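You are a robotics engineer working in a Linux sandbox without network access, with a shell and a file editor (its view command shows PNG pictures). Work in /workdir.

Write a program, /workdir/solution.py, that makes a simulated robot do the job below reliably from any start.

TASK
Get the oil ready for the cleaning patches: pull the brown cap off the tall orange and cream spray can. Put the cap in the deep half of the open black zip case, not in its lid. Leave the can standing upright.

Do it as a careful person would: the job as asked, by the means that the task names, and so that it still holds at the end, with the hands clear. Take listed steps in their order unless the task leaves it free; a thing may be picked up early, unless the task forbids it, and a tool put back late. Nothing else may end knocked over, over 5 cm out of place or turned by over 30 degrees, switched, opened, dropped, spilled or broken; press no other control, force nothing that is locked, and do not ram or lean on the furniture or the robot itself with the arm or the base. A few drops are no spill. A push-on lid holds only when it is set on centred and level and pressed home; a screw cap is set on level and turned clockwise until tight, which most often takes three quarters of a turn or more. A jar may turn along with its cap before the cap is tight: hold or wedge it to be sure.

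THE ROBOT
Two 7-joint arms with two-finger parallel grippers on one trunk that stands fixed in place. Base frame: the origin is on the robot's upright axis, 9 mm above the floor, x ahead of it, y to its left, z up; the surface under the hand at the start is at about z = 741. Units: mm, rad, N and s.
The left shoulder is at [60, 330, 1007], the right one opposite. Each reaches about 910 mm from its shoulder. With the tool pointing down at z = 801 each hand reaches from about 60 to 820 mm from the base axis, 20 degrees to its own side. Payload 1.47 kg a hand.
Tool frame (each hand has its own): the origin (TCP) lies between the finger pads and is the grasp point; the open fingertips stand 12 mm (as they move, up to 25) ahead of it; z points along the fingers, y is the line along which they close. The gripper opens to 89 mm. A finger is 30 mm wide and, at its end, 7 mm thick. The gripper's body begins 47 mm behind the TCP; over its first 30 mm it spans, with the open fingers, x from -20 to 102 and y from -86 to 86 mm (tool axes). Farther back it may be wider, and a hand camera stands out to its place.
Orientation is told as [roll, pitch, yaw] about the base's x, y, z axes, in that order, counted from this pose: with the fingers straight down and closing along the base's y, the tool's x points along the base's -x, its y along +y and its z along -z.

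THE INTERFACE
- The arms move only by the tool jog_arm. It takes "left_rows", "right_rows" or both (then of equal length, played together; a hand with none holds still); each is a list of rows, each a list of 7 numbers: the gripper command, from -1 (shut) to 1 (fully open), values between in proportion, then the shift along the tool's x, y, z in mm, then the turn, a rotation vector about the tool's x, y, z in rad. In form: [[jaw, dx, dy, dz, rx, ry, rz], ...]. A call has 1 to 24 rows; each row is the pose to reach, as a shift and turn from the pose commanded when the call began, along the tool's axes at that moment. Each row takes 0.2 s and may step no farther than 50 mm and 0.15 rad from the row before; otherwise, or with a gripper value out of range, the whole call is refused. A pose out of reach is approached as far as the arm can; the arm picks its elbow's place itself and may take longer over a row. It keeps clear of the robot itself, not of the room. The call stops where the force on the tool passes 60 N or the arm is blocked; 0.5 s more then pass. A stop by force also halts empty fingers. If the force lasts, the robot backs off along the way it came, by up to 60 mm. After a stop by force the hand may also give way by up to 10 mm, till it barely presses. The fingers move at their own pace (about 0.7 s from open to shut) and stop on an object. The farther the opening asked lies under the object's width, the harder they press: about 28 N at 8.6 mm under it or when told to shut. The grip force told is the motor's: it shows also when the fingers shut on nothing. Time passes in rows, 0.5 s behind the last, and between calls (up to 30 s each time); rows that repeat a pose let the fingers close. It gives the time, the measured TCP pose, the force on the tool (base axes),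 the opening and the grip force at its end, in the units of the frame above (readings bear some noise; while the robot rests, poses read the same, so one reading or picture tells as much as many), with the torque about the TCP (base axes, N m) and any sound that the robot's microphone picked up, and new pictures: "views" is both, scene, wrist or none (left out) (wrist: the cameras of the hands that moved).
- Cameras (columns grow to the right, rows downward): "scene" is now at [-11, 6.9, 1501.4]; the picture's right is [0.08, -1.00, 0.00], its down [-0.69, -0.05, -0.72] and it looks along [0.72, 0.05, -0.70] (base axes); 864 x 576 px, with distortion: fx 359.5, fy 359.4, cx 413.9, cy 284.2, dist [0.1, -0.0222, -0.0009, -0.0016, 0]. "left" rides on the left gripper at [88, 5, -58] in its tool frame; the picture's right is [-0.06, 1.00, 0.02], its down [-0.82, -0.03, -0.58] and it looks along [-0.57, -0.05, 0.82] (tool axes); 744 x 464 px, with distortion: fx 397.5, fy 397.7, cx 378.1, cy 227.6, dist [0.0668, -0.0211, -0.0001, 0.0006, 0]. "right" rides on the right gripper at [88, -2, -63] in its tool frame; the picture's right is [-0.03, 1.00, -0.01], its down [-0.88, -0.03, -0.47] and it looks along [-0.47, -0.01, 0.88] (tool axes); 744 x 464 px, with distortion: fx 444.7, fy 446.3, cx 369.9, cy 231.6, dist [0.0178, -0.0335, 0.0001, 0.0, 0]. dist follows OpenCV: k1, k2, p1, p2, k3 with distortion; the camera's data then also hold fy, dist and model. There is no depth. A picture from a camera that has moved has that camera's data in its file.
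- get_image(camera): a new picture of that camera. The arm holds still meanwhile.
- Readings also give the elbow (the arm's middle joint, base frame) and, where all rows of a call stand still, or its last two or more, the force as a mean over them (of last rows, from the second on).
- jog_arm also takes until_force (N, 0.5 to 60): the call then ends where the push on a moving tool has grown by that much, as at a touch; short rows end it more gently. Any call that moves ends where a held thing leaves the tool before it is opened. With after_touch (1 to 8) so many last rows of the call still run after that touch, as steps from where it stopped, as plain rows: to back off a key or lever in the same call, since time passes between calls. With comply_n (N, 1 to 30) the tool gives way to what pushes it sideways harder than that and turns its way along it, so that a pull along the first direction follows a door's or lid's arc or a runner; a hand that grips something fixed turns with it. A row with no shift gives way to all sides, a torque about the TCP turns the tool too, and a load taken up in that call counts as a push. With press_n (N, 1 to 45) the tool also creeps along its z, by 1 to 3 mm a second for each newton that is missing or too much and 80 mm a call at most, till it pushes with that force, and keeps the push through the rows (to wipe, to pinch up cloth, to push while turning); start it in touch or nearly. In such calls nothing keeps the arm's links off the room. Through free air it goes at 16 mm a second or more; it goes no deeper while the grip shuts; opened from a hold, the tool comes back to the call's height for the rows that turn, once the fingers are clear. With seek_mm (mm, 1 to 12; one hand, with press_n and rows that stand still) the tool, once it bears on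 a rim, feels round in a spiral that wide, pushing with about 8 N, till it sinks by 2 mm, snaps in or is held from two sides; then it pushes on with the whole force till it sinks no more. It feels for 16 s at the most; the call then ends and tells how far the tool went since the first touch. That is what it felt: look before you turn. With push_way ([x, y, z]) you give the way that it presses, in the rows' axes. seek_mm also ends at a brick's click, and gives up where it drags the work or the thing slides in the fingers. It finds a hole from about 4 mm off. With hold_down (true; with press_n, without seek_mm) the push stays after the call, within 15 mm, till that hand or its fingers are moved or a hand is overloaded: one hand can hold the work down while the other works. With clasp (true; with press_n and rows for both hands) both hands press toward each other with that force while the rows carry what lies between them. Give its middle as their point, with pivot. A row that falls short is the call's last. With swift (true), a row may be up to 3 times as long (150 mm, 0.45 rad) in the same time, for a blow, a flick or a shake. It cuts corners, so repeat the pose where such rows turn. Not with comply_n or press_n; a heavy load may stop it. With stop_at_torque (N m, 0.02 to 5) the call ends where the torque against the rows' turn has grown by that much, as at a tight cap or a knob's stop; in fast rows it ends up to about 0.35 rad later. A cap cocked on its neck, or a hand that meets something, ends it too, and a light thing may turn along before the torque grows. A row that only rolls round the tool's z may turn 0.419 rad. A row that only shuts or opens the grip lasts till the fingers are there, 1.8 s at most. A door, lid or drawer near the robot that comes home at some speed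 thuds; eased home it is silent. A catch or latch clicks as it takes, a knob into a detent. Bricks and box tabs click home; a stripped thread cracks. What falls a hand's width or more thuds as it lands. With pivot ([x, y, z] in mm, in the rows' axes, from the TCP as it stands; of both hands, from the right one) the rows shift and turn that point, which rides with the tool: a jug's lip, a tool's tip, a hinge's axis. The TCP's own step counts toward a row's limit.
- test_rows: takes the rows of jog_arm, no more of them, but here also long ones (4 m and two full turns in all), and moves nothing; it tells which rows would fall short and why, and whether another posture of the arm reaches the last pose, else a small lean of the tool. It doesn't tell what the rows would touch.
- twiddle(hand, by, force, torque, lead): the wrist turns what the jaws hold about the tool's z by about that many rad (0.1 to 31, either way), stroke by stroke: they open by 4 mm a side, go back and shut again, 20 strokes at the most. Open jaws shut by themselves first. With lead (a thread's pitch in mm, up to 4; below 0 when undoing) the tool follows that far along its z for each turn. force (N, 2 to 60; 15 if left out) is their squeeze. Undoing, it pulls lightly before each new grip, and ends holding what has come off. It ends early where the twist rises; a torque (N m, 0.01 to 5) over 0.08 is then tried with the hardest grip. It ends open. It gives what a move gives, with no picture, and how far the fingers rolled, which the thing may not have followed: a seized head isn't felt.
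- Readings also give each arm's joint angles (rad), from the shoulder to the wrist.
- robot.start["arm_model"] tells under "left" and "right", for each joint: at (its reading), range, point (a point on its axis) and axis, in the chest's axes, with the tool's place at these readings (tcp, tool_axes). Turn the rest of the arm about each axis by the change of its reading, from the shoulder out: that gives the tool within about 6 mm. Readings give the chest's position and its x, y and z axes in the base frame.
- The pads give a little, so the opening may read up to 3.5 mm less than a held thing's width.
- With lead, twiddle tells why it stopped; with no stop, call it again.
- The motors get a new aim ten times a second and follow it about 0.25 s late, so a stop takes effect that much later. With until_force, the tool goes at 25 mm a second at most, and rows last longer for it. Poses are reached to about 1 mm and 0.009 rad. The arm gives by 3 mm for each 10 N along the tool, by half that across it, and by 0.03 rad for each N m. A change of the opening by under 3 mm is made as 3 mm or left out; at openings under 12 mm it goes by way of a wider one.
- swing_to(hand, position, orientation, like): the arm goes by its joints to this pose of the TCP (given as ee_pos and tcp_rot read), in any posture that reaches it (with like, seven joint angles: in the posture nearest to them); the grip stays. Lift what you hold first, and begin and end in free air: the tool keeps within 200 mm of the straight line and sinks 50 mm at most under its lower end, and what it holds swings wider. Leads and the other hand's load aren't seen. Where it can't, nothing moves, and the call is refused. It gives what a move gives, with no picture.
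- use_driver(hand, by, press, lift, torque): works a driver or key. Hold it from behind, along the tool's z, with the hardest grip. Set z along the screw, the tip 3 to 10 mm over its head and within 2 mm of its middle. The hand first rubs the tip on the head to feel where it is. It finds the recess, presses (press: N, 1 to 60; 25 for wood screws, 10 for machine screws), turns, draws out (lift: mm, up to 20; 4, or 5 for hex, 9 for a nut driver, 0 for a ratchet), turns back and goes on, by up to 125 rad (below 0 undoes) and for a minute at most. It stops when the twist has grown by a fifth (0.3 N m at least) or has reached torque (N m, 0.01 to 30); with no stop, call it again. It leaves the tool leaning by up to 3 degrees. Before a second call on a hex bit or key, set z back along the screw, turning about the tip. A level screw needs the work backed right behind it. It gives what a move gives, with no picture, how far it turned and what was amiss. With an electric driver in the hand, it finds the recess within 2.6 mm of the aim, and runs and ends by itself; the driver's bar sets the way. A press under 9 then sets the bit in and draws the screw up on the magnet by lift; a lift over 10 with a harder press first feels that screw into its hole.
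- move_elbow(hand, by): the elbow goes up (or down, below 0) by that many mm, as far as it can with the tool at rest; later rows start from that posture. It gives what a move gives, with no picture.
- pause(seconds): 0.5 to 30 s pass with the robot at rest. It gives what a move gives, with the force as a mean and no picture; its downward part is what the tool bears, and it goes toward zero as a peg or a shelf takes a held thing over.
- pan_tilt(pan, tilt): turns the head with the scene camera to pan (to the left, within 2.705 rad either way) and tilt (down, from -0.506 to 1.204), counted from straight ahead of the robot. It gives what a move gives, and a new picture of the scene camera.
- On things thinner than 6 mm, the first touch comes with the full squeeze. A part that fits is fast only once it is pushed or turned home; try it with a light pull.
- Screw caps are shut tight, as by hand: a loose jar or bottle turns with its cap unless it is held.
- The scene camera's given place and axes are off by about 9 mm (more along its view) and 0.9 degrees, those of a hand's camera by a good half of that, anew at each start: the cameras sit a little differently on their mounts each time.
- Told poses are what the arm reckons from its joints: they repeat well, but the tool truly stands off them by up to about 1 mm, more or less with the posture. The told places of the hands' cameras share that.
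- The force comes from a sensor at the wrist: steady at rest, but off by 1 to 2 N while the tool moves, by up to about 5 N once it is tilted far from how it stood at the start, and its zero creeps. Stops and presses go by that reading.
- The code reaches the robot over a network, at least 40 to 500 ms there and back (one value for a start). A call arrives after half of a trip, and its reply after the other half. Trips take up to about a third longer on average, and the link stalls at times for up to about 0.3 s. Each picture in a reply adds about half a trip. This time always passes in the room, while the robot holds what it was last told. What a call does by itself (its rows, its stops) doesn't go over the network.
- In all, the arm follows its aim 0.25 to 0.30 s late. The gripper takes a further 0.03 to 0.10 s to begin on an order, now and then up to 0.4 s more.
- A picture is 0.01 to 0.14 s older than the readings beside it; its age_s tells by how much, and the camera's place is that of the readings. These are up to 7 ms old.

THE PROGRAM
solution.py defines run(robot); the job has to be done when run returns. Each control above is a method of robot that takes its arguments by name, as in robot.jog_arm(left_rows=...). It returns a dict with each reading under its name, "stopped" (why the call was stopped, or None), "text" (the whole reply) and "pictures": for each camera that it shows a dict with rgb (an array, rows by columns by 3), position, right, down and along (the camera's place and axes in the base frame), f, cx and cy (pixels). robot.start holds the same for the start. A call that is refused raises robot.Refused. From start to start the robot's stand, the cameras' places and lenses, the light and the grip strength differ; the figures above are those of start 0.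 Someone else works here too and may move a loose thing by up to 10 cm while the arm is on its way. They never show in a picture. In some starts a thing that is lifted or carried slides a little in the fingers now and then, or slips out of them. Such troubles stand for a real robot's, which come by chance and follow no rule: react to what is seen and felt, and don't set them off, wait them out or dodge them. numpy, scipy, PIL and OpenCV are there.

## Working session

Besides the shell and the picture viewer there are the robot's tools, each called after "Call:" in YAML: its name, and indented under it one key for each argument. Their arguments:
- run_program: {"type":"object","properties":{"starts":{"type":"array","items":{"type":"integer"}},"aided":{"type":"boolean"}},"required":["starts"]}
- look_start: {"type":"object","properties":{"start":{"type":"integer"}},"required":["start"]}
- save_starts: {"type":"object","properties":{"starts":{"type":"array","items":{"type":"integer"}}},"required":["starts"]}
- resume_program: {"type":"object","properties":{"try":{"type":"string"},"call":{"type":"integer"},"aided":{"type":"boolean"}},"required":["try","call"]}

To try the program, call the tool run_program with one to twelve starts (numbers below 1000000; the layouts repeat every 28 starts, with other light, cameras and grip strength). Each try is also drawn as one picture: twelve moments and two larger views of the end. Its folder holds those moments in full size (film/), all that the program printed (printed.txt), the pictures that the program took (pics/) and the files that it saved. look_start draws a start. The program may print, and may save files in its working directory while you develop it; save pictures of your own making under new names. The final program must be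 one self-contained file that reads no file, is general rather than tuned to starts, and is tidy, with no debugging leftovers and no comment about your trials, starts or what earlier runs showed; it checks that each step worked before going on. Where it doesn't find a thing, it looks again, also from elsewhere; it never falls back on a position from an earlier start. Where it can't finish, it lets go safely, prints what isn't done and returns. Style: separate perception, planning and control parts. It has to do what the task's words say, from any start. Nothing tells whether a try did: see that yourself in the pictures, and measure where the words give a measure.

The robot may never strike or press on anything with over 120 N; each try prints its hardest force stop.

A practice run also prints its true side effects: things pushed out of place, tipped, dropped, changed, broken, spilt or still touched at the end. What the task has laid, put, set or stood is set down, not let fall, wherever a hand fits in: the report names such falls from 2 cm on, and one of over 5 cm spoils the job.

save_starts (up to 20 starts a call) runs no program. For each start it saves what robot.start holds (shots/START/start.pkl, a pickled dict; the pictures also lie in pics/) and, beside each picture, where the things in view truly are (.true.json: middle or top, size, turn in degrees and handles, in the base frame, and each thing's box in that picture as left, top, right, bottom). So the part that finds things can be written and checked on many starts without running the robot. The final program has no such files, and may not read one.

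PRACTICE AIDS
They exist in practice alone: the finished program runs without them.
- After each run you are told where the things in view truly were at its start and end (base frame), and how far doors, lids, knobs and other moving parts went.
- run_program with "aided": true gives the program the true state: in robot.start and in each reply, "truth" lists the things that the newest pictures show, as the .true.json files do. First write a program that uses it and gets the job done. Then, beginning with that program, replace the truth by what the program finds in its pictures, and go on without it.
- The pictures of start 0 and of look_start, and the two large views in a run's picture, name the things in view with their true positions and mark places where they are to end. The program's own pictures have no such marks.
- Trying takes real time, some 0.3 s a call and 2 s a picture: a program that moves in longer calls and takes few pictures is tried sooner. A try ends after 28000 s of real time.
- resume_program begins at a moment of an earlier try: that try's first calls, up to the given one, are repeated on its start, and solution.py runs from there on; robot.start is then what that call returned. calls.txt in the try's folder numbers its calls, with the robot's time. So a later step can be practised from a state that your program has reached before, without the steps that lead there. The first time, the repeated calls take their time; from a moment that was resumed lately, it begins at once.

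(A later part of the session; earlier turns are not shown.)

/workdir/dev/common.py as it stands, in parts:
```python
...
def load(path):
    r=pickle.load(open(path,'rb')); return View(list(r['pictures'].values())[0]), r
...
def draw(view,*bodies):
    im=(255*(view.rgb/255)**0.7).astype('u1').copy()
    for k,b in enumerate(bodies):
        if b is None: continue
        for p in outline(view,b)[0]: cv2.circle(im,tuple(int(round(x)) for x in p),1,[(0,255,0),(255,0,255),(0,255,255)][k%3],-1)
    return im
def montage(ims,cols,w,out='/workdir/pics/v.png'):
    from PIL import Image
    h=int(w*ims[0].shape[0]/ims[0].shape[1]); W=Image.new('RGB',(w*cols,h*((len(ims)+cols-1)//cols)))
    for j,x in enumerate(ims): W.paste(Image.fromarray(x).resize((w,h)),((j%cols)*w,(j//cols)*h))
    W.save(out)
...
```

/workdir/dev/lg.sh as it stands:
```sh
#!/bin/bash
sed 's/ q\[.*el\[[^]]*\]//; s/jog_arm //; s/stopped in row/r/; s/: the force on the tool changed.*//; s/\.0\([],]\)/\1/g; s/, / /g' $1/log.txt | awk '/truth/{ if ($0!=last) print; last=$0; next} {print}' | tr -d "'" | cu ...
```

Call:
run_program:
  starts: [56,57,58,60,61,62,63]
  aided: true

```text
start 56: the program ran to its end; ended at 163 s after 126 calls; force stops 0; side effects: none; picture: runs/010_start56/film.png
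truly, at the start (base frame, mm): gun oil can middle [901.0, -243.0, 819.0], turned -102.0 degrees; cleaning kit case top [379.0, 230.0, 749.0], turned -92.0 degrees; kit case lid middle [376.0, 72.0, 765.0], turned to 189.6 degrees (shut 0.0, open 200.0); patch tin lid middle [357.0, 213.0, 772.0], turned -94.0 degrees; lid middle [418.0, 196.0, 762.0], turned 176.0 degrees; patch tin middle [357.0, 213.0, 761.0], turned -94.0 degrees; cleaning kit case middle [379.0, 225.0, 769.0], turned -92.0 degrees; small oil bottle middle [420.0, 232.0, 762.0], turned 176.0 degrees; muzzle guide middle [367.0, 272.0, 761.0], turned -84.0 degrees; cleaning patch middle [500.0, -469.0, 742.0], its own corners [[489.0, -434.0, 743.0], [494.0, -505.0, 741.0], [512.0, -504.0, 741.0], [507.0, -433.0, 742.0]], 100% lying open; kit case zip middle [336.0, 314.0, 784.0], slid to -0.0 (shut 0.0, open 92.0); rifle trigger middle [560.0, 205.0, 779.0], turned to -0.0 degrees (shut 0.0, open 10.0); cleaning patch middle [532.0, -475.0, 742.0], its own corners [[528.0, -438.0, 742.0], [518.0, -509.0, 741.0], [535.0, -511.0, 741.0], [546.0, -441.0, 743.0]], 100% lying open; air rifle middle [541.0, 284.0, 783.0], turned -63.0 degrees; safety catch middle [629.0, 192.0, 809.0], slid to -4.0 (shut -4.0, open 4.0); cleaning patch middle [563.0, -481.0, 742.0], its own corners [[550.0, -446.0, 741.0], [559.0, -517.0, 742.0], [577.0, -514.0, 743.0], [567.0, -444.0, 741.0]], 100% lying open
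truly, at the end (base frame, mm): gun oil can middle [901.0, -243.0, 819.0], turned -102.0 degrees; cleaning kit case top [380.0, 229.0, 749.0], turned -92.0 degrees; pull-through cable middle [536.0, 411.0, 819.0]; scope objective lens middle [553.0, 465.0, 812.0], turned to 48.0 degrees (shut 0.0, open 96.0); kit case zip middle [337.0, 314.0, 784.0], slid to 0.0 (shut 0.0, open 92.0); instruction card middle [485.0, 324.0, 775.0], its own corners [[433.0, 379.0, 746.0], [481.0, 249.0, 745.0], [536.0, 269.0, 805.0], [489.0, 399.0, 805.0]], 79% lying open; cleaning patch middle [500.0, -469.0, 742.0], its own corners [[489.0, -434.0, 743.0], [494.0, -505.0, 741.0], [512.0, -504.0, 741.0], [507.0, -433.0, 742.0]], 100% lying open; gun oil can cap middle [360.0, 219.0, 799.0], turned -108.0 degrees; muzzle guide middle [367.0, 272.0, 762.0], turned -84.0 degrees; cleaning patch middle [532.0, -475.0, 742.0], its own corners [[528.0, -438.0, 742.0], [518.0, -509.0, 741.0], [535.0, -511.0, 741.0], [546.0, -441.0, 743.0]], 100% lying open; elevation dial middle [660.0, 325.0, 836.0], turned to -0.0 degrees (shut -90.0, open 90.0); cleaning patch middle [563.0, -481.0, 742.0], its own corners [[550.0, -446.0, 741.0], [559.0, -517.0, 742.0], [577.0, -514.0, 743.0], [567.0, -444.0, 741.0]], 100% lying open; small oil bottle middle [420.0, 232.0, 763.0], turned 178.0 degrees; stock wax tin lid middle [539.0, -591.0, 764.0], turned -86.0 degrees; cleaning kit case middle [379.0, 225.0, 769.0], turned -92.0 degrees; patch tin lid middle [357.0, 213.0, 772.0], turned -94.0 degrees
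truly, parts that move: kit case lid turns from 0 (shut) to 200 (open) degrees: 189.6 at the start, 189.4 to 189.6 on the way, 189.6 at the end; kit case zip slides from 0 (shut) to 92 (open) mm: -0 at the start, -0 to -0 on the way, 0 at the end; rifle trigger turns from 0 (shut) to 10 (open) degrees: -0 at the start, -0 to -0 on the way, -0 at the end; safety catch slides from -4 (shut) to 4 (open) mm: -4 at the start, -4 to -4 on the way, -4 at the end; scope objective lens turns from 0 (shut) to 96 (open) degrees: 48 at the start, 48 to 48 on the way, 48 at the end; elevation dial turns from -90 (shut) to 90 (open) degrees: -0 at the start, -0 to -0 on the way, -0 at the end; windage dial turns from -90 (shut) to 90 (open) degrees: 0 at the start, 0 to 0 on the way, 0 at the end; scope zoom ring turns from 0 (shut) to 90 (open) degrees: 0 at the start, 0 to 0 on the way, 0 at the end
The can has slipped in the fingers.
Done: the cap is in the deep half of the case and the can stands upright in its place.

start 57: the program ran to its end; ended at 185 s after 138 calls; force stops 0; side effects: none; picture: runs/010_start57/film.png
truly, at the start (base frame, mm): gun oil can middle [910.0, -331.0, 819.0], turned -104.0 degrees; cleaning kit case top [410.0, 164.0, 749.0], turned -94.0 degrees; patch tin lid middle [386.0, 148.0, 772.0], turned -96.0 degrees; kit case lid middle [400.0, 6.0, 765.0], turned to 189.6 degrees (shut 0.0, open 200.0); lid middle [448.0, 128.0, 762.0], turned 174.0 degrees; patch tin middle [386.0, 148.0, 761.0], turned -96.0 degrees; cleaning kit case middle [409.0, 159.0, 769.0], turned -94.0 degrees; small oil bottle middle [450.0, 164.0, 762.0], turned 174.0 degrees; kit case zip middle [370.0, 250.0, 784.0], slid to 0.0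 (shut 0.0, open 92.0); muzzle guide middle [399.0, 207.0, 761.0], turned -86.0 degrees; rifle trigger middle [589.0, 131.0, 779.0], turned to -0.0 degrees (shut 0.0, open 10.0); instruction card middle [519.0, 253.0, 775.0], its own corners [[470.0, 310.0, 746.0], [512.0, 179.0, 745.0], [568.0, 197.0, 806.0], [527.0, 328.0, 805.0]], 79% lying open; air rifle middle [574.0, 211.0, 783.0], turned -65.0 degrees; safety catch middle [658.0, 115.0, 809.0], slid to -4.0 (shut -4.0, open 4.0); scope zoom ring middle [699.0, 165.0, 828.0], turned to 0.0 degrees (shut 0.0, open 90.0); gun cleaning mat middle [616.0, 103.0, 742.0], its own corners [[353.0, 623.0, 728.0], [602.0, -480.0, 743.0], [973.0, -376.0, 743.0], [623.0, 577.0, 725.0]], 100% lying open
truly, at the end (base frame, mm): gun oil can middle [914.0, -330.0, 819.0], turned -128.0 degrees; cleaning kit case top [410.0, 163.0, 749.0], turned -95.0 degrees; pull-through cable middle [575.0, 338.0, 819.0]; scope objective lens middle [594.0, 391.0, 812.0], turned to 48.0 degrees (shut 0.0, open 96.0); kit case zip middle [371.0, 250.0, 784.0], slid to 0.0 (shut 0.0, open 92.0); cleaning patch middle [500.0, -539.0, 742.0], its own corners [[491.0, -504.0, 743.0], [492.0, -575.0, 741.0], [510.0, -575.0, 741.0], [509.0, -504.0, 742.0]], 100% lying open; instruction card middle [519.0, 253.0, 775.0], its own corners [[470.0, 310.0, 746.0], [512.0, 179.0, 745.0], [568.0, 197.0, 805.0], [527.0, 328.0, 805.0]], 79% lying open; cleaning patch middle [531.0, -547.0, 742.0], its own corners [[529.0, -510.0, 742.0], [516.0, -580.0, 741.0], [533.0, -583.0, 741.0], [547.0, -514.0, 743.0]], 100% lying open; pull-through grip middle [432.0, 649.0, 716.0], turned -155.0 degrees; muzzle guide middle [400.0, 207.0, 761.0], turned -87.0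 degrees; cleaning patch middle [562.0, -554.0, 742.0], its own corners [[550.0, -519.0, 741.0], [557.0, -590.0, 742.0], [574.0, -588.0, 743.0], [568.0, -518.0, 741.0]], 100% lying open; gun oil can cap middle [389.0, 155.0, 799.0], turned -105.0 degrees; stock wax tin lid middle [456.0, -688.0, 764.0], turned -46.0 degrees; cleaning patch middle [594.0, -562.0, 742.0], its own corners [[587.0, -526.0, 741.0], [582.0, -597.0, 743.0], [600.0, -598.0, 742.0], [605.0, -527.0, 741.0]], 100% lying open
truly, parts that move: kit case lid turns from 0 (shut) to 200 (open) degrees: 189.6 at the start, 189.6 to 189.6 on the way, 189.6 at the end; kit case zip slides from 0 (shut) to 92 (open) mm: 0 at the start, 0 to 0 on the way, 0 at the end; rifle trigger turns from 0 (shut) to 10 (open) degrees: -0 at the start, -0 to -0 on the way, -0 at the end; safety catch slides from -4 (shut) to 4 (open) mm: -4 at the start, -4 to -4 on the way, -4 at the end; scope zoom ring turns from 0 (shut) to 90 (open) degrees: 0 at the start, 0 to 0 on the way, 0 at the end; scope objective lens turns from 0 (shut) to 96 (open) degrees: 48 at the start, 48 to 48 on the way, 48 at the end; elevation dial turns from -90 (shut) to 90 (open) degrees: -0 at the start, -0 to -0 on the way, -0 at the end; eyepiece ring turns from -90 (shut) to 90 (open) degrees: -0 at the start, -0 to -0 on the way, -0 at the end
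The can has slipped in the fingers.
Trouble: the can has moved
Done: the cap is in the deep half of the case and the can stands upright in its place.

start 58: the program ran to its end; ended at 187 s after 121 calls; force stops 0; side effects: none; picture: runs/010_start58/film.png
truly, at the start (base frame, mm): gun oil can middle [915.0, -233.0, 833.0], turned -105.0 degrees; cleaning kit case top [419.0, 266.0, 763.0], turned -95.0 degrees; kit case lid middle [407.0, 109.0, 779.0], turned to 189.6 degrees (shut 0.0, open 200.0); patch tin lid middle [396.0, 251.0, 785.0], turned -97.0 degrees; lid middle [456.0, 230.0, 776.0], turned 173.0 degrees; patch tin middle [396.0, 251.0, 775.0], turned -97.0 degrees; cleaning kit case middle [419.0, 262.0, 782.0], turned -95.0 degrees; small oil bottle middle [460.0, 267.0, 776.0], turned 173.0 degrees; cleaning patch middle [503.0, -437.0, 755.0], its own corners [[494.0, -402.0, 757.0], [494.0, -473.0, 755.0], [512.0, -473.0, 755.0], [512.0, -402.0, 755.0]], 100% lying open; muzzle guide middle [409.0, 310.0, 775.0], turned -87.0 degrees; cleaning patch middle [534.0, -445.0, 755.0], its own corners [[532.0, -408.0, 755.0], [518.0, -478.0, 755.0], [536.0, -482.0, 755.0], [550.0, -412.0, 756.0]], 100% lying open; kit case zip middle [380.0, 353.0, 797.0], slid to -0.0 (shut 0.0, open 92.0); rifle trigger middle [598.0, 232.0, 792.0], turned to -0.0 degrees (shut 0.0, open 10.0); cleaning patch middle [565.0, -453.0, 755.0], its own corners [[553.0, -418.0, 755.0], [559.0, -489.0, 755.0], [577.0, -487.0, 757.0], [571.0, -416.0, 755.0]], 100% lying open; air rifle middle [584.0, 312.0, 796.0], turned -66.0 degrees; safety catch middle [666.0, 216.0, 823.0], slid to -4.0 (shut -4.0, open 4.0)
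truly, at the end (base frame, mm): gun oil can middle [915.0, -231.0, 833.0], turned -105.0 degrees; cleaning kit case top [420.0, 266.0, 763.0], turned -95.0 degrees; kit case zip middle [382.0, 353.0, 797.0], slid to 0.0 (shut 0.0, open 92.0); pull-through cable middle [586.0, 439.0, 833.0]; scope objective lens middle [605.0, 492.0, 826.0], turned to 48.0 degrees (shut 0.0, open 96.0); stock wax tin lid middle [484.0, -526.0, 777.0], turned -128.0 degrees; gun oil can cap middle [401.0, 255.0, 813.0], turned -111.0 degrees; instruction card middle [529.0, 355.0, 789.0], its own corners [[481.0, 412.0, 759.0], [522.0, 281.0, 759.0], [578.0, 298.0, 819.0], [537.0, 430.0, 819.0]], 79% lying open; muzzle guide middle [410.0, 310.0, 775.0], turned -87.0 degrees; cleaning patch middle [503.0, -437.0, 755.0], its own corners [[494.0, -402.0, 757.0], [494.0, -473.0, 755.0], [512.0, -473.0, 755.0], [512.0, -402.0, 755.0]], 100% lying open; stock wax tin middle [484.0, -526.0, 767.0], turned -128.0 degrees; cleaning patch middle [534.0, -445.0, 755.0], its own corners [[532.0, -408.0, 755.0], [518.0, -478.0, 755.0], [536.0, -482.0, 755.0], [550.0, -412.0, 756.0]], 100% lying open; patch tin lid middle [396.0, 251.0, 785.0], turned -97.0 degrees; small oil bottle middle [461.0, 266.0, 776.0], turned 173.0 degrees; cleaning kit case middle [420.0, 262.0, 782.0], turned -95.0 degrees; patch tin middle [396.0, 251.0, 775.0], turned -97.0 degrees
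truly, parts that move: kit case lid turns from 0 (shut) to 200 (open) degrees: 189.6 at the start, 189.3 to 189.6 on the way, 189.6 at the end; kit case zip slides from 0 (shut) to 92 (open) mm: -0 at the start, -0 to -0 on the way, 0 at the end; rifle trigger turns from 0 (shut) to 10 (open) degrees: -0 at the start, -0 to -0 on the way, -0 at the end; safety catch slides from -4 (shut) to 4 (open) mm: -4 at the start, -4 to -4 on the way, -4 at the end; scope objective lens turns from 0 (shut) to 96 (open) degrees: 48 at the start, 48 to 48 on the way, 48 at the end; elevation dial turns from -90 (shut) to 90 (open) degrees: -0 at the start, -0 to -0 on the way, -0 at the end; scope zoom ring turns from 0 (shut) to 90 (open) degrees: 0 at the start, 0 to 0 on the way, 0 at the end; gun oil can button slides from 0 (shut) to 3 (open) mm: -0 at the start, -0 to -0 on the way, -0 at the end
Trouble: the right hand fell short of its goal
Trouble: the case is not where it was
Done: the cap is in the deep half of the case and the can stands upright in its place.

start 60: the program ran to its end; ended at 212 s after 138 calls; force stops 0; side effects: none; picture: runs/010_start60/film.png
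truly, at the start (base frame, mm): gun oil can middle [883.0, -62.0, 819.0], turned -98.0 degrees; cleaning kit case top [330.0, 374.0, 749.0], turned -88.0 degrees; kit case lid middle [337.0, 216.0, 765.0], turned to 189.6 degrees (shut 0.0, open 200.0); lid middle [371.0, 343.0, 762.0], turned -180.0 degrees; rifle trigger middle [512.0, 361.0, 779.0], turned to -0.0 degrees (shut 0.0, open 10.0); safety catch middle [582.0, 354.0, 810.0], slid to -4.0 (shut -4.0, open 4.0); patch tin lid middle [308.0, 356.0, 772.0], turned -90.0 degrees; air rifle middle [488.0, 440.0, 783.0], turned -59.0 degrees; small oil bottle middle [370.0, 379.0, 762.0], turned -180.0 degrees; cleaning kit case middle [330.0, 370.0, 769.0], turned -88.0 degrees; patch tin middle [308.0, 356.0, 761.0], turned -90.0 degrees; eyepiece ring middle [655.0, 344.0, 833.0], turned to -0.0 degrees (shut -90.0, open 90.0); gun cleaning mat middle [541.0, 337.0, 742.0], its own corners [[222.0, 825.0, 728.0], [593.0, -244.0, 743.0], [950.0, -99.0, 743.0], [495.0, 808.0, 725.0]], 100% lying open; scope zoom ring middle [617.0, 408.0, 829.0], turned to 0.0 degrees (shut 0.0, open 90.0); muzzle guide middle [315.0, 416.0, 761.0], turned -80.0 degrees; cleaning patch middle [498.0, -314.0, 742.0], its own corners [[485.0, -280.0, 743.0], [494.0, -351.0, 741.0], [512.0, -349.0, 741.0], [503.0, -278.0, 742.0]], 100% lying open
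truly, at the end (base frame, mm): gun oil can middle [890.0, -60.0, 819.0], turned -99.0 degrees; cleaning kit case top [331.0, 374.0, 749.0], turned -88.0 degrees; pull-through cable middle [474.0, 566.0, 820.0]; instruction card middle [429.0, 476.0, 776.0], its own corners [[373.0, 526.0, 746.0], [430.0, 401.0, 746.0], [484.0, 425.0, 806.0], [428.0, 551.0, 805.0]], 79% lying open; gun oil can cap middle [311.0, 364.0, 800.0], turned -121.0 degrees; kit case zip middle [282.0, 456.0, 784.0], slid to -0.0 (shut 0.0, open 92.0); scope objective lens middle [488.0, 620.0, 812.0], turned to 48.0 degrees (shut 0.0, open 96.0); elevation dial middle [603.0, 489.0, 836.0], turned to -0.0 degrees (shut -90.0, open 90.0); small oil bottle middle [371.0, 379.0, 763.0], turned -179.0 degrees; muzzle guide middle [316.0, 416.0, 762.0], turned -80.0 degrees; patch tin lid middle [309.0, 356.0, 772.0], turned -90.0 degrees; air rifle middle [488.0, 440.0, 783.0], turned -59.0 degrees; cleaning kit case middle [331.0, 369.0, 769.0], turned -88.0 degrees; scope zoom ring middle [617.0, 408.0, 829.0], turned to 0.0 degrees (shut 0.0, open 90.0); rifle trigger middle [512.0, 361.0, 779.0], turned to -0.0 degrees (shut 0.0, open 10.0); lid middle [372.0, 343.0, 763.0], turned -179.0 degrees
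truly, parts that move: kit case lid turns from 0 (shut) to 200 (open) degrees: 189.6 at the start, 189.5 to 189.6 on the way, 189.6 at the end; rifle trigger turns from 0 (shut) to 10 (open) degrees: -0 at the start, -0 to -0 on the way, -0 at the end; safety catch slides from -4 (shut) to 4 (open) mm: -4 at the start, -4 to -4 on the way, -4 at the end; eyepiece ring turns from -90 (shut) to 90 (open) degrees: -0 at the start, -0 to -0 on the way, -0 at the end; scope zoom ring turns from 0 (shut) to 90 (open) degrees: 0 at the start, 0 to 0 on the way, 0 at the end; scope objective lens turns from 0 (shut) to 96 (open) degrees: 48 at the start, 48 to 48 on the way, 48 at the end; elevation dial turns from -90 (shut) to 90 (open) degrees: -0 at the start, -0 to -0 on the way, -0 at the end; windage dial turns from -90 (shut) to 90 (open) degrees: 0 at the start, 0 to 0 on the way, 0 at the end
Trouble: the cap did not come off
The can has slipped in the fingers.
The can has slipped in the fingers.
Done: the cap is in the deep half of the case and the can stands upright in its place.

start 61: the program ran to its end; ended at 169 s after 113 calls; force stops 0; side effects: none; picture: runs/010_start61/film.png
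truly, at the start (base frame, mm): gun oil can middle [889.0, -284.0, 825.0], turned -102.0 degrees; cleaning kit case top [371.0, 194.0, 756.0], turned -92.0 degrees; patch tin lid middle [349.0, 178.0, 778.0], turned -94.0 degrees; lid middle [410.0, 159.0, 768.0], turned 176.0 degrees; kit case lid middle [367.0, 36.0, 772.0], turned to 189.6 degrees (shut 0.0, open 200.0); cleaning kit case middle [371.0, 189.0, 775.0], turned -92.0 degrees; patch tin middle [349.0, 178.0, 768.0], turned -94.0 degrees; small oil bottle middle [412.0, 196.0, 769.0], turned 176.0 degrees; muzzle guide middle [359.0, 236.0, 767.0], turned -84.0 degrees; kit case zip middle [329.0, 279.0, 790.0], slid to -0.0 (shut 0.0, open 92.0); rifle trigger middle [552.0, 167.0, 785.0], turned to -0.0 degrees (shut 0.0, open 10.0); air rifle middle [534.0, 247.0, 789.0], turned -63.0 degrees; instruction card middle [478.0, 287.0, 782.0], its own corners [[426.0, 342.0, 752.0], [473.0, 212.0, 752.0], [529.0, 232.0, 812.0], [482.0, 362.0, 812.0]], 79% lying open; safety catch middle [621.0, 154.0, 816.0], slid to -4.0 (shut -4.0, open 4.0); cleaning patch middle [486.0, -506.0, 748.0], its own corners [[476.0, -471.0, 750.0], [479.0, -542.0, 748.0], [497.0, -541.0, 748.0], [493.0, -470.0, 748.0]], 100% lying open; cleaning patch middle [518.0, -512.0, 748.0], its own corners [[514.0, -475.0, 748.0], [503.0, -546.0, 748.0], [521.0, -549.0, 748.0], [532.0, -478.0, 749.0]], 100% lying open
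truly, at the end (base frame, mm): gun oil can middle [889.0, -282.0, 826.0], turned -101.0 degrees; cleaning kit case top [372.0, 194.0, 756.0], turned -93.0 degrees; pull-through cable middle [530.0, 374.0, 826.0]; scope objective lens middle [548.0, 427.0, 819.0], turned to 48.0 degrees (shut 0.0, open 96.0); kit case zip middle [330.0, 279.0, 790.0], slid to 0.0 (shut 0.0, open 92.0); instruction card middle [478.0, 287.0, 782.0], its own corners [[426.0, 342.0, 752.0], [473.0, 212.0, 752.0], [529.0, 232.0, 812.0], [482.0, 362.0, 812.0]], 79% lying open; cleaning patch middle [486.0, -506.0, 748.0], its own corners [[476.0, -471.0, 750.0], [479.0, -542.0, 748.0], [497.0, -541.0, 748.0], [493.0, -470.0, 748.0]], 100% lying open; cleaning patch middle [518.0, -512.0, 748.0], its own corners [[514.0, -475.0, 748.0], [503.0, -546.0, 748.0], [521.0, -549.0, 748.0], [532.0, -478.0, 749.0]], 100% lying open; muzzle guide middle [360.0, 236.0, 768.0], turned -85.0 degrees; cleaning patch middle [549.0, -518.0, 748.0], its own corners [[536.0, -484.0, 748.0], [544.0, -555.0, 748.0], [562.0, -552.0, 749.0], [554.0, -482.0, 748.0]], 100% lying open; elevation dial middle [653.0, 287.0, 843.0], turned to -0.0 degrees (shut -90.0, open 90.0); gun oil can cap middle [354.0, 183.0, 806.0], turned -105.0 degrees; pull-through grip middle [377.0, 680.0, 723.0], turned -153.0 degrees; small oil bottle middle [412.0, 196.0, 769.0], turned 176.0 degrees; cleaning patch middle [581.0, -525.0, 748.0], its own corners [[573.0, -489.0, 748.0], [570.0, -560.0, 749.0], [588.0, -561.0, 748.0], [591.0, -490.0, 748.0]], 100% lying open; cleaning kit case middle [372.0, 189.0, 775.0], turned -93.0 degrees
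truly, parts that move: kit case lid turns from 0 (shut) to 200 (open) degrees: 189.6 at the start, 189.5 to 189.6 on the way, 189.6 at the end; kit case zip slides from 0 (shut) to 92 (open) mm: -0 at the start, -0 to -0 on the way, 0 at the end; rifle trigger turns from 0 (shut) to 10 (open) degrees: -0 at the start, -0 to -0 on the way, -0 at the end; safety catch slides from -4 (shut) to 4 (open) mm: -4 at the start, -4 to -4 on the way, -4 at the end; scope objective lens turns from 0 (shut) to 96 (open) degrees: 48 at the start, 48 to 48 on the way, 48 at the end; elevation dial turns from -90 (shut) to 90 (open) degrees: -0 at the start, -0 to -0 on the way, -0 at the end; scope zoom ring turns from 0 (shut) to 90 (open) degrees: 0 at the start, 0 to 0 on the way, 0 at the end; gun oil can button slides from 0 (shut) to 3 (open) mm: -0 at the start, -0 to -0 on the way, -0 at the end
Trouble: the can has moved
Done: the cap is in the deep half of the case and the can stands upright in its place.

start 62: the program ran to its end; ended at 323 s after 169 calls; force stops 0; side effects: none; picture: runs/010_start62/film.png
truly, at the start (base frame, mm): gun oil can middle [936.0, -269.0, 821.0], turned -104.0 degrees; cleaning kit case top [430.0, 220.0, 751.0], turned -94.0 degrees; kit case lid middle [421.0, 62.0, 767.0], turned to 189.6 degrees (shut 0.0, open 200.0); patch tin lid middle [407.0, 205.0, 773.0], turned -96.0 degrees; lid middle [468.0, 185.0, 763.0], turned 174.0 degrees; patch tin middle [407.0, 205.0, 763.0], turned -96.0 degrees; cleaning kit case middle [429.0, 215.0, 770.0], turned -94.0 degrees; small oil bottle middle [470.0, 221.0, 764.0], turned 174.0 degrees; kit case zip middle [389.0, 306.0, 785.0], slid to -0.0 (shut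 0.0, open 92.0); muzzle guide middle [419.0, 263.0, 763.0], turned -86.0 degrees; rifle trigger middle [609.0, 189.0, 780.0], turned to -0.0 degrees (shut 0.0, open 10.0); air rifle middle [593.0, 269.0, 784.0], turned -65.0 degrees; instruction card middle [538.0, 311.0, 777.0], its own corners [[488.0, 367.0, 747.0], [532.0, 236.0, 747.0], [588.0, 255.0, 807.0], [544.0, 386.0, 807.0]], 79% lying open; safety catch middle [678.0, 175.0, 811.0], slid to -4.0 (shut -4.0, open 4.0)
truly, at the end (base frame, mm): gun oil can middle [935.0, -268.0, 821.0], turned -95.0 degrees; cleaning kit case top [430.0, 220.0, 751.0], turned -94.0 degrees; pull-through cable middle [593.0, 397.0, 821.0]; kit case zip middle [389.0, 306.0, 785.0], slid to -0.0 (shut 0.0, open 92.0); scope objective lens middle [611.0, 449.0, 814.0], turned to 48.0 degrees (shut 0.0, open 96.0); instruction card middle [538.0, 311.0, 777.0], its own corners [[488.0, 367.0, 747.0], [532.0, 236.0, 747.0], [588.0, 255.0, 807.0], [544.0, 386.0, 807.0]], 79% lying open; cleaning patch middle [528.0, -482.0, 743.0], its own corners [[518.0, -447.0, 745.0], [521.0, -518.0, 743.0], [539.0, -517.0, 743.0], [536.0, -446.0, 743.0]], 100% lying open; muzzle guide middle [419.0, 263.0, 763.0], turned -86.0 degrees; cleaning patch middle [560.0, -489.0, 743.0], its own corners [[557.0, -452.0, 743.0], [544.0, -522.0, 743.0], [562.0, -526.0, 743.0], [575.0, -456.0, 744.0]], 100% lying open; stock wax tin lid middle [535.0, -586.0, 765.0], turned -65.0 degrees; gun oil can cap middle [446.0, -153.0, 765.0], turned -103.0 degrees; patch tin lid middle [407.0, 205.0, 773.0], turned -96.0 degrees; small oil bottle middle [470.0, 221.0, 764.0], turned 174.0 degrees; stock wax tin middle [535.0, -586.0, 754.0], turned -65.0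 degrees; cleaning kit case middle [429.0, 215.0, 770.0], turned -94.0 degrees; cleaning patch middle [591.0, -496.0, 743.0], its own corners [[578.0, -461.0, 743.0], [585.0, -532.0, 743.0], [603.0, -530.0, 745.0], [596.0, -459.0, 743.0]], 100% lying open
truly, parts that move: kit case lid turns from 0 (shut) to 200 (open) degrees: 189.6 at the start, 189.6 to 189.6 on the way, 189.6 at the end; kit case zip slides from 0 (shut) to 92 (open) mm: -0 at the start, -0 to -0 on the way, -0 at the end; rifle trigger turns from 0 (shut) to 10 (open) degrees: -0 at the start, -0 to -0 on the way, -0 at the end; safety catch slides from -4 (shut) to 4 (open) mm: -4 at the start, -4 to -4 on the way, -4 at the end; scope objective lens turns from 0 (shut) to 96 (open) degrees: 48 at the start, 48 to 48 on the way, 48 at the end; elevation dial turns from -90 (shut) to 90 (open) degrees: -0 at the start, -0 to -0 on the way, -0 at the end; scope zoom ring turns from 0 (shut) to 90 (open) degrees: 0 at the start, 0 to 0 on the way, 0 at the end; eyepiece ring turns from -90 (shut) to 90 (open) degrees: -0 at the start, -0 to -0 on the way, 0 at the end
Trouble: the case is not where it was
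Trouble: the case is not where it was
Trouble: the case is not where it was
Trouble: the case is not where it was
Trouble: the case is not where it was
Trouble: the case is not where it was
Trouble: the case is not where it was
Trouble: the case is not where it was
Trouble: the case is not where it was
Trouble: the case is not where it was
Not done: put the cap in the case.

start 63: the program ran to its end; ended at 171 s after 118 calls; force stops 0; side effects: none; picture: runs/010_start63/film.png
truly, at the start (base frame, mm): gun oil can middle [896.0, -152.0, 824.0], turned -97.0 degrees; cleaning kit case top [334.0, 273.0, 754.0], turned -87.0 degrees; kit case lid middle [345.0, 115.0, 770.0], turned to 189.6 degrees (shut 0.0, open 200.0); lid middle [376.0, 242.0, 767.0], turned -179.0 degrees; patch tin lid middle [313.0, 254.0, 776.0], turned -89.0 degrees; patch tin middle [313.0, 254.0, 766.0], turned -89.0 degrees; cleaning kit case middle [334.0, 268.0, 773.0], turned -87.0 degrees; small oil bottle middle [374.0, 279.0, 767.0], turned -179.0 degrees; rifle trigger middle [516.0, 264.0, 783.0], turned to -0.0 degrees (shut 0.0, open 10.0); air rifle middle [491.0, 341.0, 787.0], turned -58.0 degrees; safety catch middle [586.0, 258.0, 814.0], slid to -4.0 (shut -4.0, open 4.0); muzzle guide middle [318.0, 314.0, 766.0], turned -79.0 degrees; gun cleaning mat middle [546.0, 240.0, 746.0], its own corners [[216.0, 721.0, 733.0], [610.0, -340.0, 748.0], [964.0, -188.0, 748.0], [490.0, 710.0, 730.0]], 100% lying open; cleaning patch middle [517.0, -412.0, 746.0], its own corners [[503.0, -379.0, 748.0], [514.0, -449.0, 746.0], [531.0, -446.0, 746.0], [521.0, -376.0, 746.0]], 100% lying open; eyepiece ring middle [660.0, 249.0, 837.0], turned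 to -0.0 degrees (shut -90.0, open 90.0); instruction card middle [431.0, 376.0, 780.0], its own corners [[374.0, 426.0, 750.0], [434.0, 301.0, 750.0], [487.0, 326.0, 810.0], [428.0, 451.0, 810.0]], 79% lying open
truly, at the end (base frame, mm): gun oil can middle [896.0, -152.0, 824.0], turned -102.0 degrees; cleaning kit case top [335.0, 272.0, 754.0], turned -87.0 degrees; pull-through cable middle [475.0, 468.0, 824.0]; scope objective lens middle [487.0, 522.0, 817.0], turned to 48.0 degrees (shut 0.0, open 96.0); instruction card middle [431.0, 376.0, 780.0], its own corners [[374.0, 426.0, 750.0], [434.0, 301.0, 750.0], [487.0, 326.0, 810.0], [428.0, 451.0, 810.0]], 79% lying open; elevation dial middle [605.0, 393.0, 841.0], turned to -0.0 degrees (shut -90.0, open 90.0); kit case zip middle [285.0, 353.0, 788.0], slid to 0.0 (shut 0.0, open 92.0); gun oil can cap middle [314.0, 261.0, 804.0], turned -114.0 degrees; windage dial middle [592.0, 381.0, 798.0], turned to 0.0 degrees (shut -90.0, open 90.0); muzzle guide middle [319.0, 314.0, 766.0], turned -79.0 degrees; cleaning patch middle [517.0, -412.0, 746.0], its own corners [[503.0, -379.0, 748.0], [514.0, -449.0, 746.0], [531.0, -446.0, 746.0], [521.0, -376.0, 746.0]], 100% lying open; small oil bottle middle [375.0, 278.0, 767.0], turned -177.0 degrees; scope zoom ring middle [620.0, 313.0, 833.0], turned to 0.0 degrees (shut 0.0, open 90.0); air rifle middle [491.0, 341.0, 787.0], turned -58.0 degrees; cleaning patch middle [549.0, -415.0, 746.0], its own corners [[542.0, -379.0, 746.0], [538.0, -450.0, 746.0], [556.0, -452.0, 746.0], [560.0, -381.0, 747.0]], 100% lying open; cleaning kit case middle [335.0, 268.0, 773.0], turned -87.0 degrees
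truly, parts that move: kit case lid turns from 0 (shut) to 200 (open) degrees: 189.6 at the start, 189.5 to 189.6 on the way, 189.6 at the end; rifle trigger turns from 0 (shut) to 10 (open) degrees: -0 at the start, -0 to -0 on the way, -0 at the end; safety catch slides from -4 (shut) to 4 (open) mm: -4 at the start, -4 to -4 on the way, -4 at the end; eyepiece ring turns from -90 (shut) to 90 (open) degrees: -0 at the start, -0 to -0 on the way, -0 at the end; scope objective lens turns from 0 (shut) to 96 (open) degrees: 48 at the start, 48 to 48 on the way, 48 at the end; elevation dial turns from -90 (shut) to 90 (open) degrees: -0 at the start, -0 to -0 on the way, -0 at the end; windage dial turns from -90 (shut) to 90 (open) degrees: 0 at the start, 0 to 0 on the way, 0 at the end; scope zoom ring turns from 0 (shut) to 90 (open) degrees: 0 at the start, 0 to 0 on the way, 0 at the end
The can has slipped in the fingers.
Done: the cap is in the deep half of the case and the can stands upright in its place.
```

```bash
cd /workdir && grep -n -B22 -A14 "fell short" runs/010_start58/log.txt | grep -v camera_error | sed 's/jog_arm //' | cut -c1-230 | head -48
```

```text
109-40 R t63.4 [568.9, -219.5, 902.7] [-0.0, -0.99, 0.72] F[0.0, -0.3, -1.0] gap 52.8 28.0 q[ 1.7 -1.2 -1.8  2.4 -1.9  0.2 -2.6] el[ 142 -601 1099] 
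110-        truth [('oil can', [576.0, -213.0, 881.0], 0), ('can cap', [576.0, -213.0, 962.0], 0)]
111-41 get_image  right
112-        truth [('oil can', [576.0, -213.0, 881.0], 0), ('can cap', [576.0, -213.0, 962.0], 0)]
113-     > slide -4.00 0.1s
114-42 R t65.6 [535.0, -204.1, 902.6] [0.01, -1.0, 0.8] F[0.0, -0.1, -1.8] gap 52.8 28.5 q[ 1.6 -1.2 -1.8  2.5 -1.8  0.2 -2.7] el[ 130 -600 1111] 
115-        truth [('oil can', [541.0, -197.0, 882.0], 0), ('can cap', [541.0, -198.0, 962.0], 0)]
116-43 get_image  right
117-        truth [('oil can', [541.0, -197.0, 882.0], 0), ('can cap', [541.0, -198.0, 962.0], 0)]
118-     > slide -4.00 0.1s
119-44 R t67.7 [502.2, -189.2, 902.8] [-0.01, -1.0, 0.9] F[0.5, 0.0, -1.1] gap 52.8 27.4 q[ 1.6 -1.1 -1.8  2.5 -1.7  0.1 -2.8] el[ 121 -593 1132] 
120-        truth [('oil can', [508.0, -182.0, 882.0], 0), ('can cap', [508.0, -182.0, 962.0], 0)]
121-45 get_image  right
122-        truth [('oil can', [508.0, -182.0, 882.0], 0), ('can cap', [508.0, -182.0, 962.0], 0)]
123-     > slide -4.00 0.1s
124-46 R t69.8 [469.4, -174.0, 903.5] [-0.0, -0.99, 0.99] F[-0.3, 0.3, -1.9] gap 52.8 27.9 q[ 1.6 -1.1 -1.8  2.6 -1.6  0.1 -3.1] el[ 106 -595 1135] 
125-        truth [('oil can', [474.0, -166.0, 882.0], 0), ('can cap', [474.0, -166.0, 962.0], 0), ('tin lid', [396.0, 251.0, 785.0], 0)]
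126-47 get_image  right
127-        truth [('oil can', [475.0, -166.0, 882.0], 0), ('can cap', [474.0, -166.0, 963.0], 0), ('tin lid', [396.0, 251.0, 785.0], 0)]
128-     > slide -4.00 0.1s
129-48 R t71.3 [467.6, -173.1, 902.9] [-0.0, -0.99, 0.99] F[0.0, 0.5, -1.6] gap 52.8 28.0 q[ 1.5 -1.1 -1.7  2.7 -1.6  0.1 -3. ] el[ 104 -600 1125] 
130-        truth [('oil can', [473.0, -165.0, 882.0], 0), ('can cap', [473.0, -165.0, 962.0], 0), ('tin lid', [396.0, 251.0, 785.0], 0)]
131:!! TROUBLE the right hand fell short of its goal
132-== clear_hands
133-== take_can
134-== move_can
135-49 R t72.3 [468.1, -172.8, 903.8] [0.0, -1.0, 0.98] F[-0.2, 0.4, -1.3] gap 52.8 28.0 q[ 1.5 -1.2 -1.7  2.7 -1.6  0.1 -3.1] el[ 103 -603 1117] 
136-        truth [('oil can', [473.0, -165.0, 883.0], 0), ('can cap', [473.0, -165.0, 963.0], 0), ('tin lid', [396.0, 251.0, 785.0], 0)]
137-50 get_image  right
138-        truth [('oil can', [473.0, -165.0, 882.0], 1), ('can cap', [473.0, -166.0, 962.0], 1), ('tin lid', [396.0, 251.0, 785.0], 0)]
139-     > slide -3.00 0.1s
140-51 R t74.0 [457.1, -187.3, 902.3] [0.0, -0.99, 0.99] F[0.0, 0.6, -1.7] gap 52.8 27.7 q[ 1.7 -0.7 -1.9  2.6 -1.8 -0.4 -2.7] el[ 126 -521 1226] 
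141-        truth [('oil can', [462.0, -180.0, 881.0], 0), ('can cap', [462.0, -180.0, 961.0], 0), ('tin lid', [396.0, 251.0, 785.0], 0)]
142-52 get_image  right
143-        truth [('oil can', [462.0, -179.0, 881.0], 0), ('can cap', [462.0, -180.0, 961.0], 0), ('tin lid', [396.0, 251.0, 785.0], 0)]
144-     > slide -4.00 0.1s
145-53 R t76.0 [436.4, -160.1, 902.2] [0.0, -1.0, 1.08] F[-0.2, 0.0, -1.6] gap 52.8 27.5 q[ 1.7 -0.7 -1.9  2.6 -1.9 -0.4 -2.7] el[ 137 -515 1227] 
```

```bash
cd /workdir && dev/lg.sh runs/010_start60 | grep -v "get_image\|camera_error" | sed 's/(tin lid[^)]*)//' | awk '/truth/{ if ($0!=last) print; last=$0; next} {print}' | grep -A150 "FAULT nopull" | cut -c1-150 | head -130
```

```text
## FAULT nopull
54 L t76.8 [439.3 -153.3 906.7] [0 -0 -2.06] F[0.1 -0.3 0.2] gap 88.5 0.1 
55 L t82.2 [390.5 478.8 1091.6] [-0 0 1.94] F[0.2 -0.3 0.1] gap 88.5 0.2 
== stand_can
56 R t83.4 [436.5 -158.8 847.9] [-0 -0.99 1.09] F[-0.2 -0.4 0.4] gap 52.1 27.8 STOP r 3 (right hand)
        truth [(oil can [438 -156 815] 0) (can cap [438 -156 896] 0)]
     > slide 13.00 0.1s
== release_can
58 R t84.8 [436.4 -158.8 847.9] [-0 -0.99 1.09] F[-0.5 -0.1 0.4] gap 63.8 0.0 
        truth [(oil can [437 -156 815] 0) (can cap [437 -156 895] 0)]
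59 R t86.0 [436.4 -158.8 848] [-0 -0.99 1.09] F[-0.4 -0.2 0.2] gap 88.9 0.0 
60 R t87.8 [408 -211 886] [-0 -0.99 1.09] F[-0.4 -0.4 0.1] gap 88.9 0.0 
!! TROUBLE the cap did not come off
== clear_hands
61 R t91.5 [351.2 -399.4 1080.6] [0 -0.47 -0] F[0.2 -0.3 -0.1] gap 88.9 0.0 
        truth [(oil can [437 -156 815] 0) (can cap [437 -156 895] 0) ]
== take_can
62 pan_tilt  
     > find_can Cyl([ 423.7 -137.6  740.1],[  0   0 100]) 0.3s
63 R t95.7 [329.9 -346.6 924.7] [-0 -0.99 1.16] F[-0.1 -0.5 -0.1] gap 88.9 0.1 
     > find_can Cyl([ 442.4 -149.6  742.1],[  0   0 100]) 0.2s
== close_in
65 R t97.5 [384.9 -258.1 886.9] [0.01 -1 1.08] F[-0.2 -0.5 -0.3] gap 88.9 0.0 
        truth [(oil can [437 -156 815] 0) (can cap [437 -156 895] 0)]
     > find_can Cyl([ 435.6 -162.2  738.1],[  0   0 100]) 0.2s
67 R t101.1 [408.2 -213.8 852.9] [0 -1 1.08] F[0.1 -0.4 -0.2] gap 88.9 0.0 
     > fit (Cyl([ 438.  -158.   738.1],[  0   0 100]) 0.86) 0.1s
69 R t104.0 [429.4 -174.8 833.3] [-0.01 -0.99 1.1] F[-0.2 -0.1 -0.3] gap 88.9 0.1 
     > fit (Cyl([ 437.7 -157.5  738.1],[  0   0 100]) 1.00) 0.1s
71 R t105.5 [433.9 -164.9 833.8] [0.01 -1 1.09] F[-0.1 -0.3 0.1] gap 88.9 0.1 
72 R t106.9 [433.7 -164.9 833.7] [0.01 -1 1.09] F[0 -0.3 -0.1] gap 52.1 27.7 
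        truth [(oil can [438 -156 815] 0) (can cap [438 -156 896] 0)]
== pull_cap
73 L t111.7 [437.6 -157.8 981.8] [-0 0 -2.05] F[0.3 0 0.1] gap 88.5 0.0 
        truth [(oil can [438 -157 815] 0) (can cap [438 -157 896] 0)]
     > confirm_cap Cyl([ 439.  -154.8  874.3],[  0   0 100]) 0.1s
75 L t115.5 [439.1 -154.7 906.4] [0 -0.01 -2.04] F[0.5 -0.3 0.1] gap 88.5 0.0 
        truth [(oil can [438 -156 815] 0) (can cap [438 -157 896] 0)]
76 L t117.5 [439 -154.6 906.5] [0 -0.01 -2.04] F[0.1 0.2 0.3] gap 52.4 27.7 
        truth [(oil can [438 -157 815] 0) (can cap [438 -157 896] 0)]
77 L t120.1 [439.2 -154.2 930.9] [0 0 -2.56] F[0.5 -0.4 -0.2] gap 52.4 27.7 HEARD pop 
        truth [(oil can [438 -156 815] 0) (can cap [437 -156 920] 0)]
78 L t121.4 [438.7 -155.5 966.1] [-0 0 -2.55] F[0.1 -0.6 -0.2] gap 52.4 28.2 
        truth [(oil can [438 -157 815] 0) (can cap [437 -157 955] 1)]
== stow_cap
79 L t126.4 [293.4 357 902.3] [-0 -0 3.14] F[0.3 -0.7 0.1] gap 52.4 27.5 
        truth [(oil can [438 -157 815] 0) (can cap [291 357 891] 0) ]
     > find_tin [307.7 356.3 774. ] 0.1s
81 L t127.8 [313.3 363.6 845.8] [0 0 3.14] F[0.5 -1.1 0.1] gap 52.4 27.3 
        truth [(oil can [438 -156 815] 0) (can cap [311 363 835] 1) ]
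82 L t130.8 [312.9 363.4 817.4] [0 0 3.14] F[0 -0.7 -0.3] gap 52.4 27.8 
        truth [(oil can [438 -157 815] 0) (can cap [311 363 807] 1) ]
83 L t133.4 [313.5 363.5 810.6] [0 -0 3.14] F[0.4 -0.3 0.4] gap 52.4 28.0 STOP r 10 (left hand)
        truth [(oil can [438 -157 815] 0) (can cap [311 363 800] 0) ]
84 L t134.5 [313.1 363.6 810.5] [0 -0 3.14] F[0.5 -0.4 0.6] gap 52.4 27.7 STOP r 3 (left hand)
        truth [(oil can [438 -157 815] 0) (can cap [311 363 799] 0) ]
85 L t135.7 [313.2 363.5 810.5] [0 -0 3.14] F[0.5 -0.5 -0.1] gap 64.2 0.1 
        truth [(oil can [438 -157 815] 0) (can cap [311 364 800] 0) ]
86 L t137.1 [311.6 363.5 906.7] [0 0 -3.14] F[0.4 -0.5 -0.1] gap 64.2 0.1 
        truth [(oil can [438 -156 815] 0) (can cap [311 364 800] 0) ]
        truth [(oil can [438 -157 815] 0) (can cap [311 364 800] 0) ]
     > confirm_cap Cyl([312.1 363.4 778.4],[  0   0 100]) 0.1s
== take_can
88 L t140.9 [391.2 481 1088.4] [0 0 1.94] F[0.3 -0.4 -0.2] gap 64.2 0.1 
        truth [(oil can [438 -157 815] 0) (can cap [311 364 800] 0)]
89 L t142.4 [391.1 480.9 1088.2] [0 0 1.95] F[0.4 -0.3 -0.3] gap 88.9 0.1 
== move_can
90 R t143.8 [433.2 -165.2 881.2] [0.01 -1 1.09] F[-0.1 -0.2 -1.7] gap 52.1 28.3 
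        truth [(oil can [437 -157 863] 0) (can cap [311 364 800] 0) ]
     > slide 5.00 0.1s
92 R t145.4 [472.1 -159.7 886.2] [0 -1 0.99] F[0.1 -0.2 -2.1] gap 52.1 27.7 
        truth [(oil can [477 -152 868] 0) (can cap [311 364 800] 0)]
     > slide 5.00 0.1s
94 R t147.0 [510.1 -155.4 886.1] [-0 -1 0.92] F[-0.2 -0.1 -2.1] gap 52.1 27.6 
        truth [(oil can [516 -148 868] 0) (can cap [311 364 800] 0)]
     > slide 5.00 0.1s
96 R t148.6 [547.2 -150.6 885.6] [-0.01 -0.99 0.87] F[0 -0.2 -1.7] gap 52.1 28.4 
        truth [(oil can [553 -144 867] 0) (can cap [311 364 800] 0)]
        truth [(oil can [554 -144 867] 0) (can cap [311 364 800] 0)]
     > slide 5.00 0.1s
98 R t150.3 [585.9 -145.7 887.1] [0 -1 0.8] F[-0.2 -0.1 -2.2] gap 52.1 27.7 
        truth [(oil can [593 -139 868] 0) (can cap [311 364 800] 0)]
        truth [(oil can [592 -139 868] 0) (can cap [311 364 800] 0)]
     > slide 5.00 0.1s
100 R t151.9 [624 -141 885.9] [0.01 -0.99 0.7] F[-0.1 -0.4 -1.6] gap 52.1 27.3 
        truth [(oil can [631 -135 867] 0) (can cap [311 364 800] 0)]
     > slide 5.00 0.1s
102 R t153.5 [661.9 -136 885.5] [-0 -1 0.62] F[0 -0.3 -1.8] gap 52.1 27.9 
        truth [(oil can [670 -131 867] 0) (can cap [311 364 800] 0)]
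     > slide 4.00 0.1s
104 R t155.1 [698.4 -123.8 885.9] [0 -0.99 0.49] F[0.2 -0.5 -1.8] gap 52.1 27.7 
        truth [(oil can [707 -119 867] 0) (can cap [311 364 800] 0)]
     > slide 5.00 0.1s
106 R t156.8 [733.7 -109.7 885.9] [0.01 -0.99 0.3] F[-0.4 -0.3 -2] gap 52.1 27.7 
        truth [(oil can [743 -107 867] 0) (can cap [311 364 800] 0)]
        truth [(oil can [742 -106 867] 0) (can cap [311 364 800] 0)]
     > slide 104.00 0.1s
== stand_can
108 R t161.0 [734.4 -110 844.6] [0.01 -0.99 0.3] F[-0.2 -0.3 -1.8] gap 52.1 28.0 
        truth [(oil can [743 -107 826] 0) (can cap [311 364 800] 0)]
109 R t163.7 [733.6 -109.6 837.7] [0.01 -0.99 0.3] F[-0.4 -0.2 -0.1] gap 52.1 28.0 STOP r 10 (right hand)
        truth [(oil can [743 -107 819] 0) (can cap [311 364 800] 0)]
110 R t164.9 [733.5 -109.4 837.6] [0.01 -0.99 0.31] F[-0.1 -0.3 0.6] gap 52.1 28.0 STOP r 3 (right hand)
        truth [(oil can [742 -107 819] 0) (can cap [311 364 800] 0)]
     > slide 104.00 0.1s
112 R t168.4 [733.7 -109.2 984.7] [-0.01 -0.99 0.32] F[-0.1 -0.3 -2] gap 52.1 28.2 
        truth [(oil can [743 -107 966] 0) (can cap [311 364 800] 0)]
     > slide 6.00 0.1s
114 R t171.0 [771.3 -98.1 887.3] [0 -1 0.32] F[0.2 0.1 -1.3] gap 52.1 27.7 
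        truth [(oil can [780 -95 869] 0) (can cap [311 364 800] 0)]
     > slide 4.00 0.1s
116 R t172.6 [806.9 -86.4 885.8] [0 -1 0.32] F[0 -0.6 -2] gap 52.1 28.2 
        truth [(oil can [816 -84 867] 0) (can cap [311 364 800] 0)]
     > slide None 0.1s
118 R t174.3 [843.2 -74.7 885.5] [0 -1 0.32] F[0.2 0.1 -1.6] gap 52.1 28.0 
        truth [(oil can [852 -72 867] 0) (can cap [311 364 800] 0)]
     > slide None 0.1s
120 R t175.9 [880.4 -63 884.5] [0 -0.99 0.31] F[-0.2 0 -1.7] gap 52.1 27.7 
        truth [(oil can [889 -60 866] 0) (can cap [311 364 800] 0)]
     > slide 105.00 0.1s
== stand_can
122 R t180.0 [880.2 -62.2 844.2] [-0 -0.99 0.32] F[-0.2 -0.1 -1.5] gap 52.1 28.4 
        truth [(oil can [889 -60 826] 0) (can cap [311 364 800] 0)]
123 R t182.5 [880.8 -62.6 838.1] [-0 -0.99 0.32] F[-0.4 -0.3 -0.4] gap 52.1 28.2 STOP r 10 (right hand)
        truth [(oil can [890 -60 819] 0) (can cap [311 364 800] 0)]
124 R t183.8 [880.9 -62.8 838] [-0 -0.99 0.32] F[0.3 -0.1 0.3] gap 52.1 27.3 STOP r 3 (right hand)
     > slide 105.00 0.1s
126 R t187.2 [880 -62.4 986.1] [-0 -0.99 0.32] F[-0.2 -0.4 -1.5] gap 52.1 27.8 
        truth [(oil can [889 -60 965] 0) (can cap [311 364 800] 0)]
     > slide 7.00 0.1s
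```

```bash
cd /workdir && cat > dev/t11.py <<'EOF'
exec(open('/workdir/dev/common.py').read())
d='/workdir/runs/010_start60'
ims=[]
for n in (66,91,105,107,117,121):
    v,r=load(f'{d}/p{n:03d}.pkl'); ims.append(draw(v))
montage(ims,3,520)
s=pickle.load(open(d+'/p000.pkl','rb'))
m=s['arm_model']['right']
print(m.keys() if isinstance(m,dict) else type(m))
js=m['joints'] if 'joints' in m else m
print([j['range'] for j in js])
EOF
python dev/t11.py
```

```text
dict_keys(['at', 'range', 'point', 'axis', 'slides', 'tcp', 'tool_axes'])Traceback (most recent call last):
  File "/workdir/dev/t11.py", line 11, in <module>
    print([j['range'] for j in js])
           ~^^^^^^^^^
TypeError: string indices must be integers, not 'str'
```

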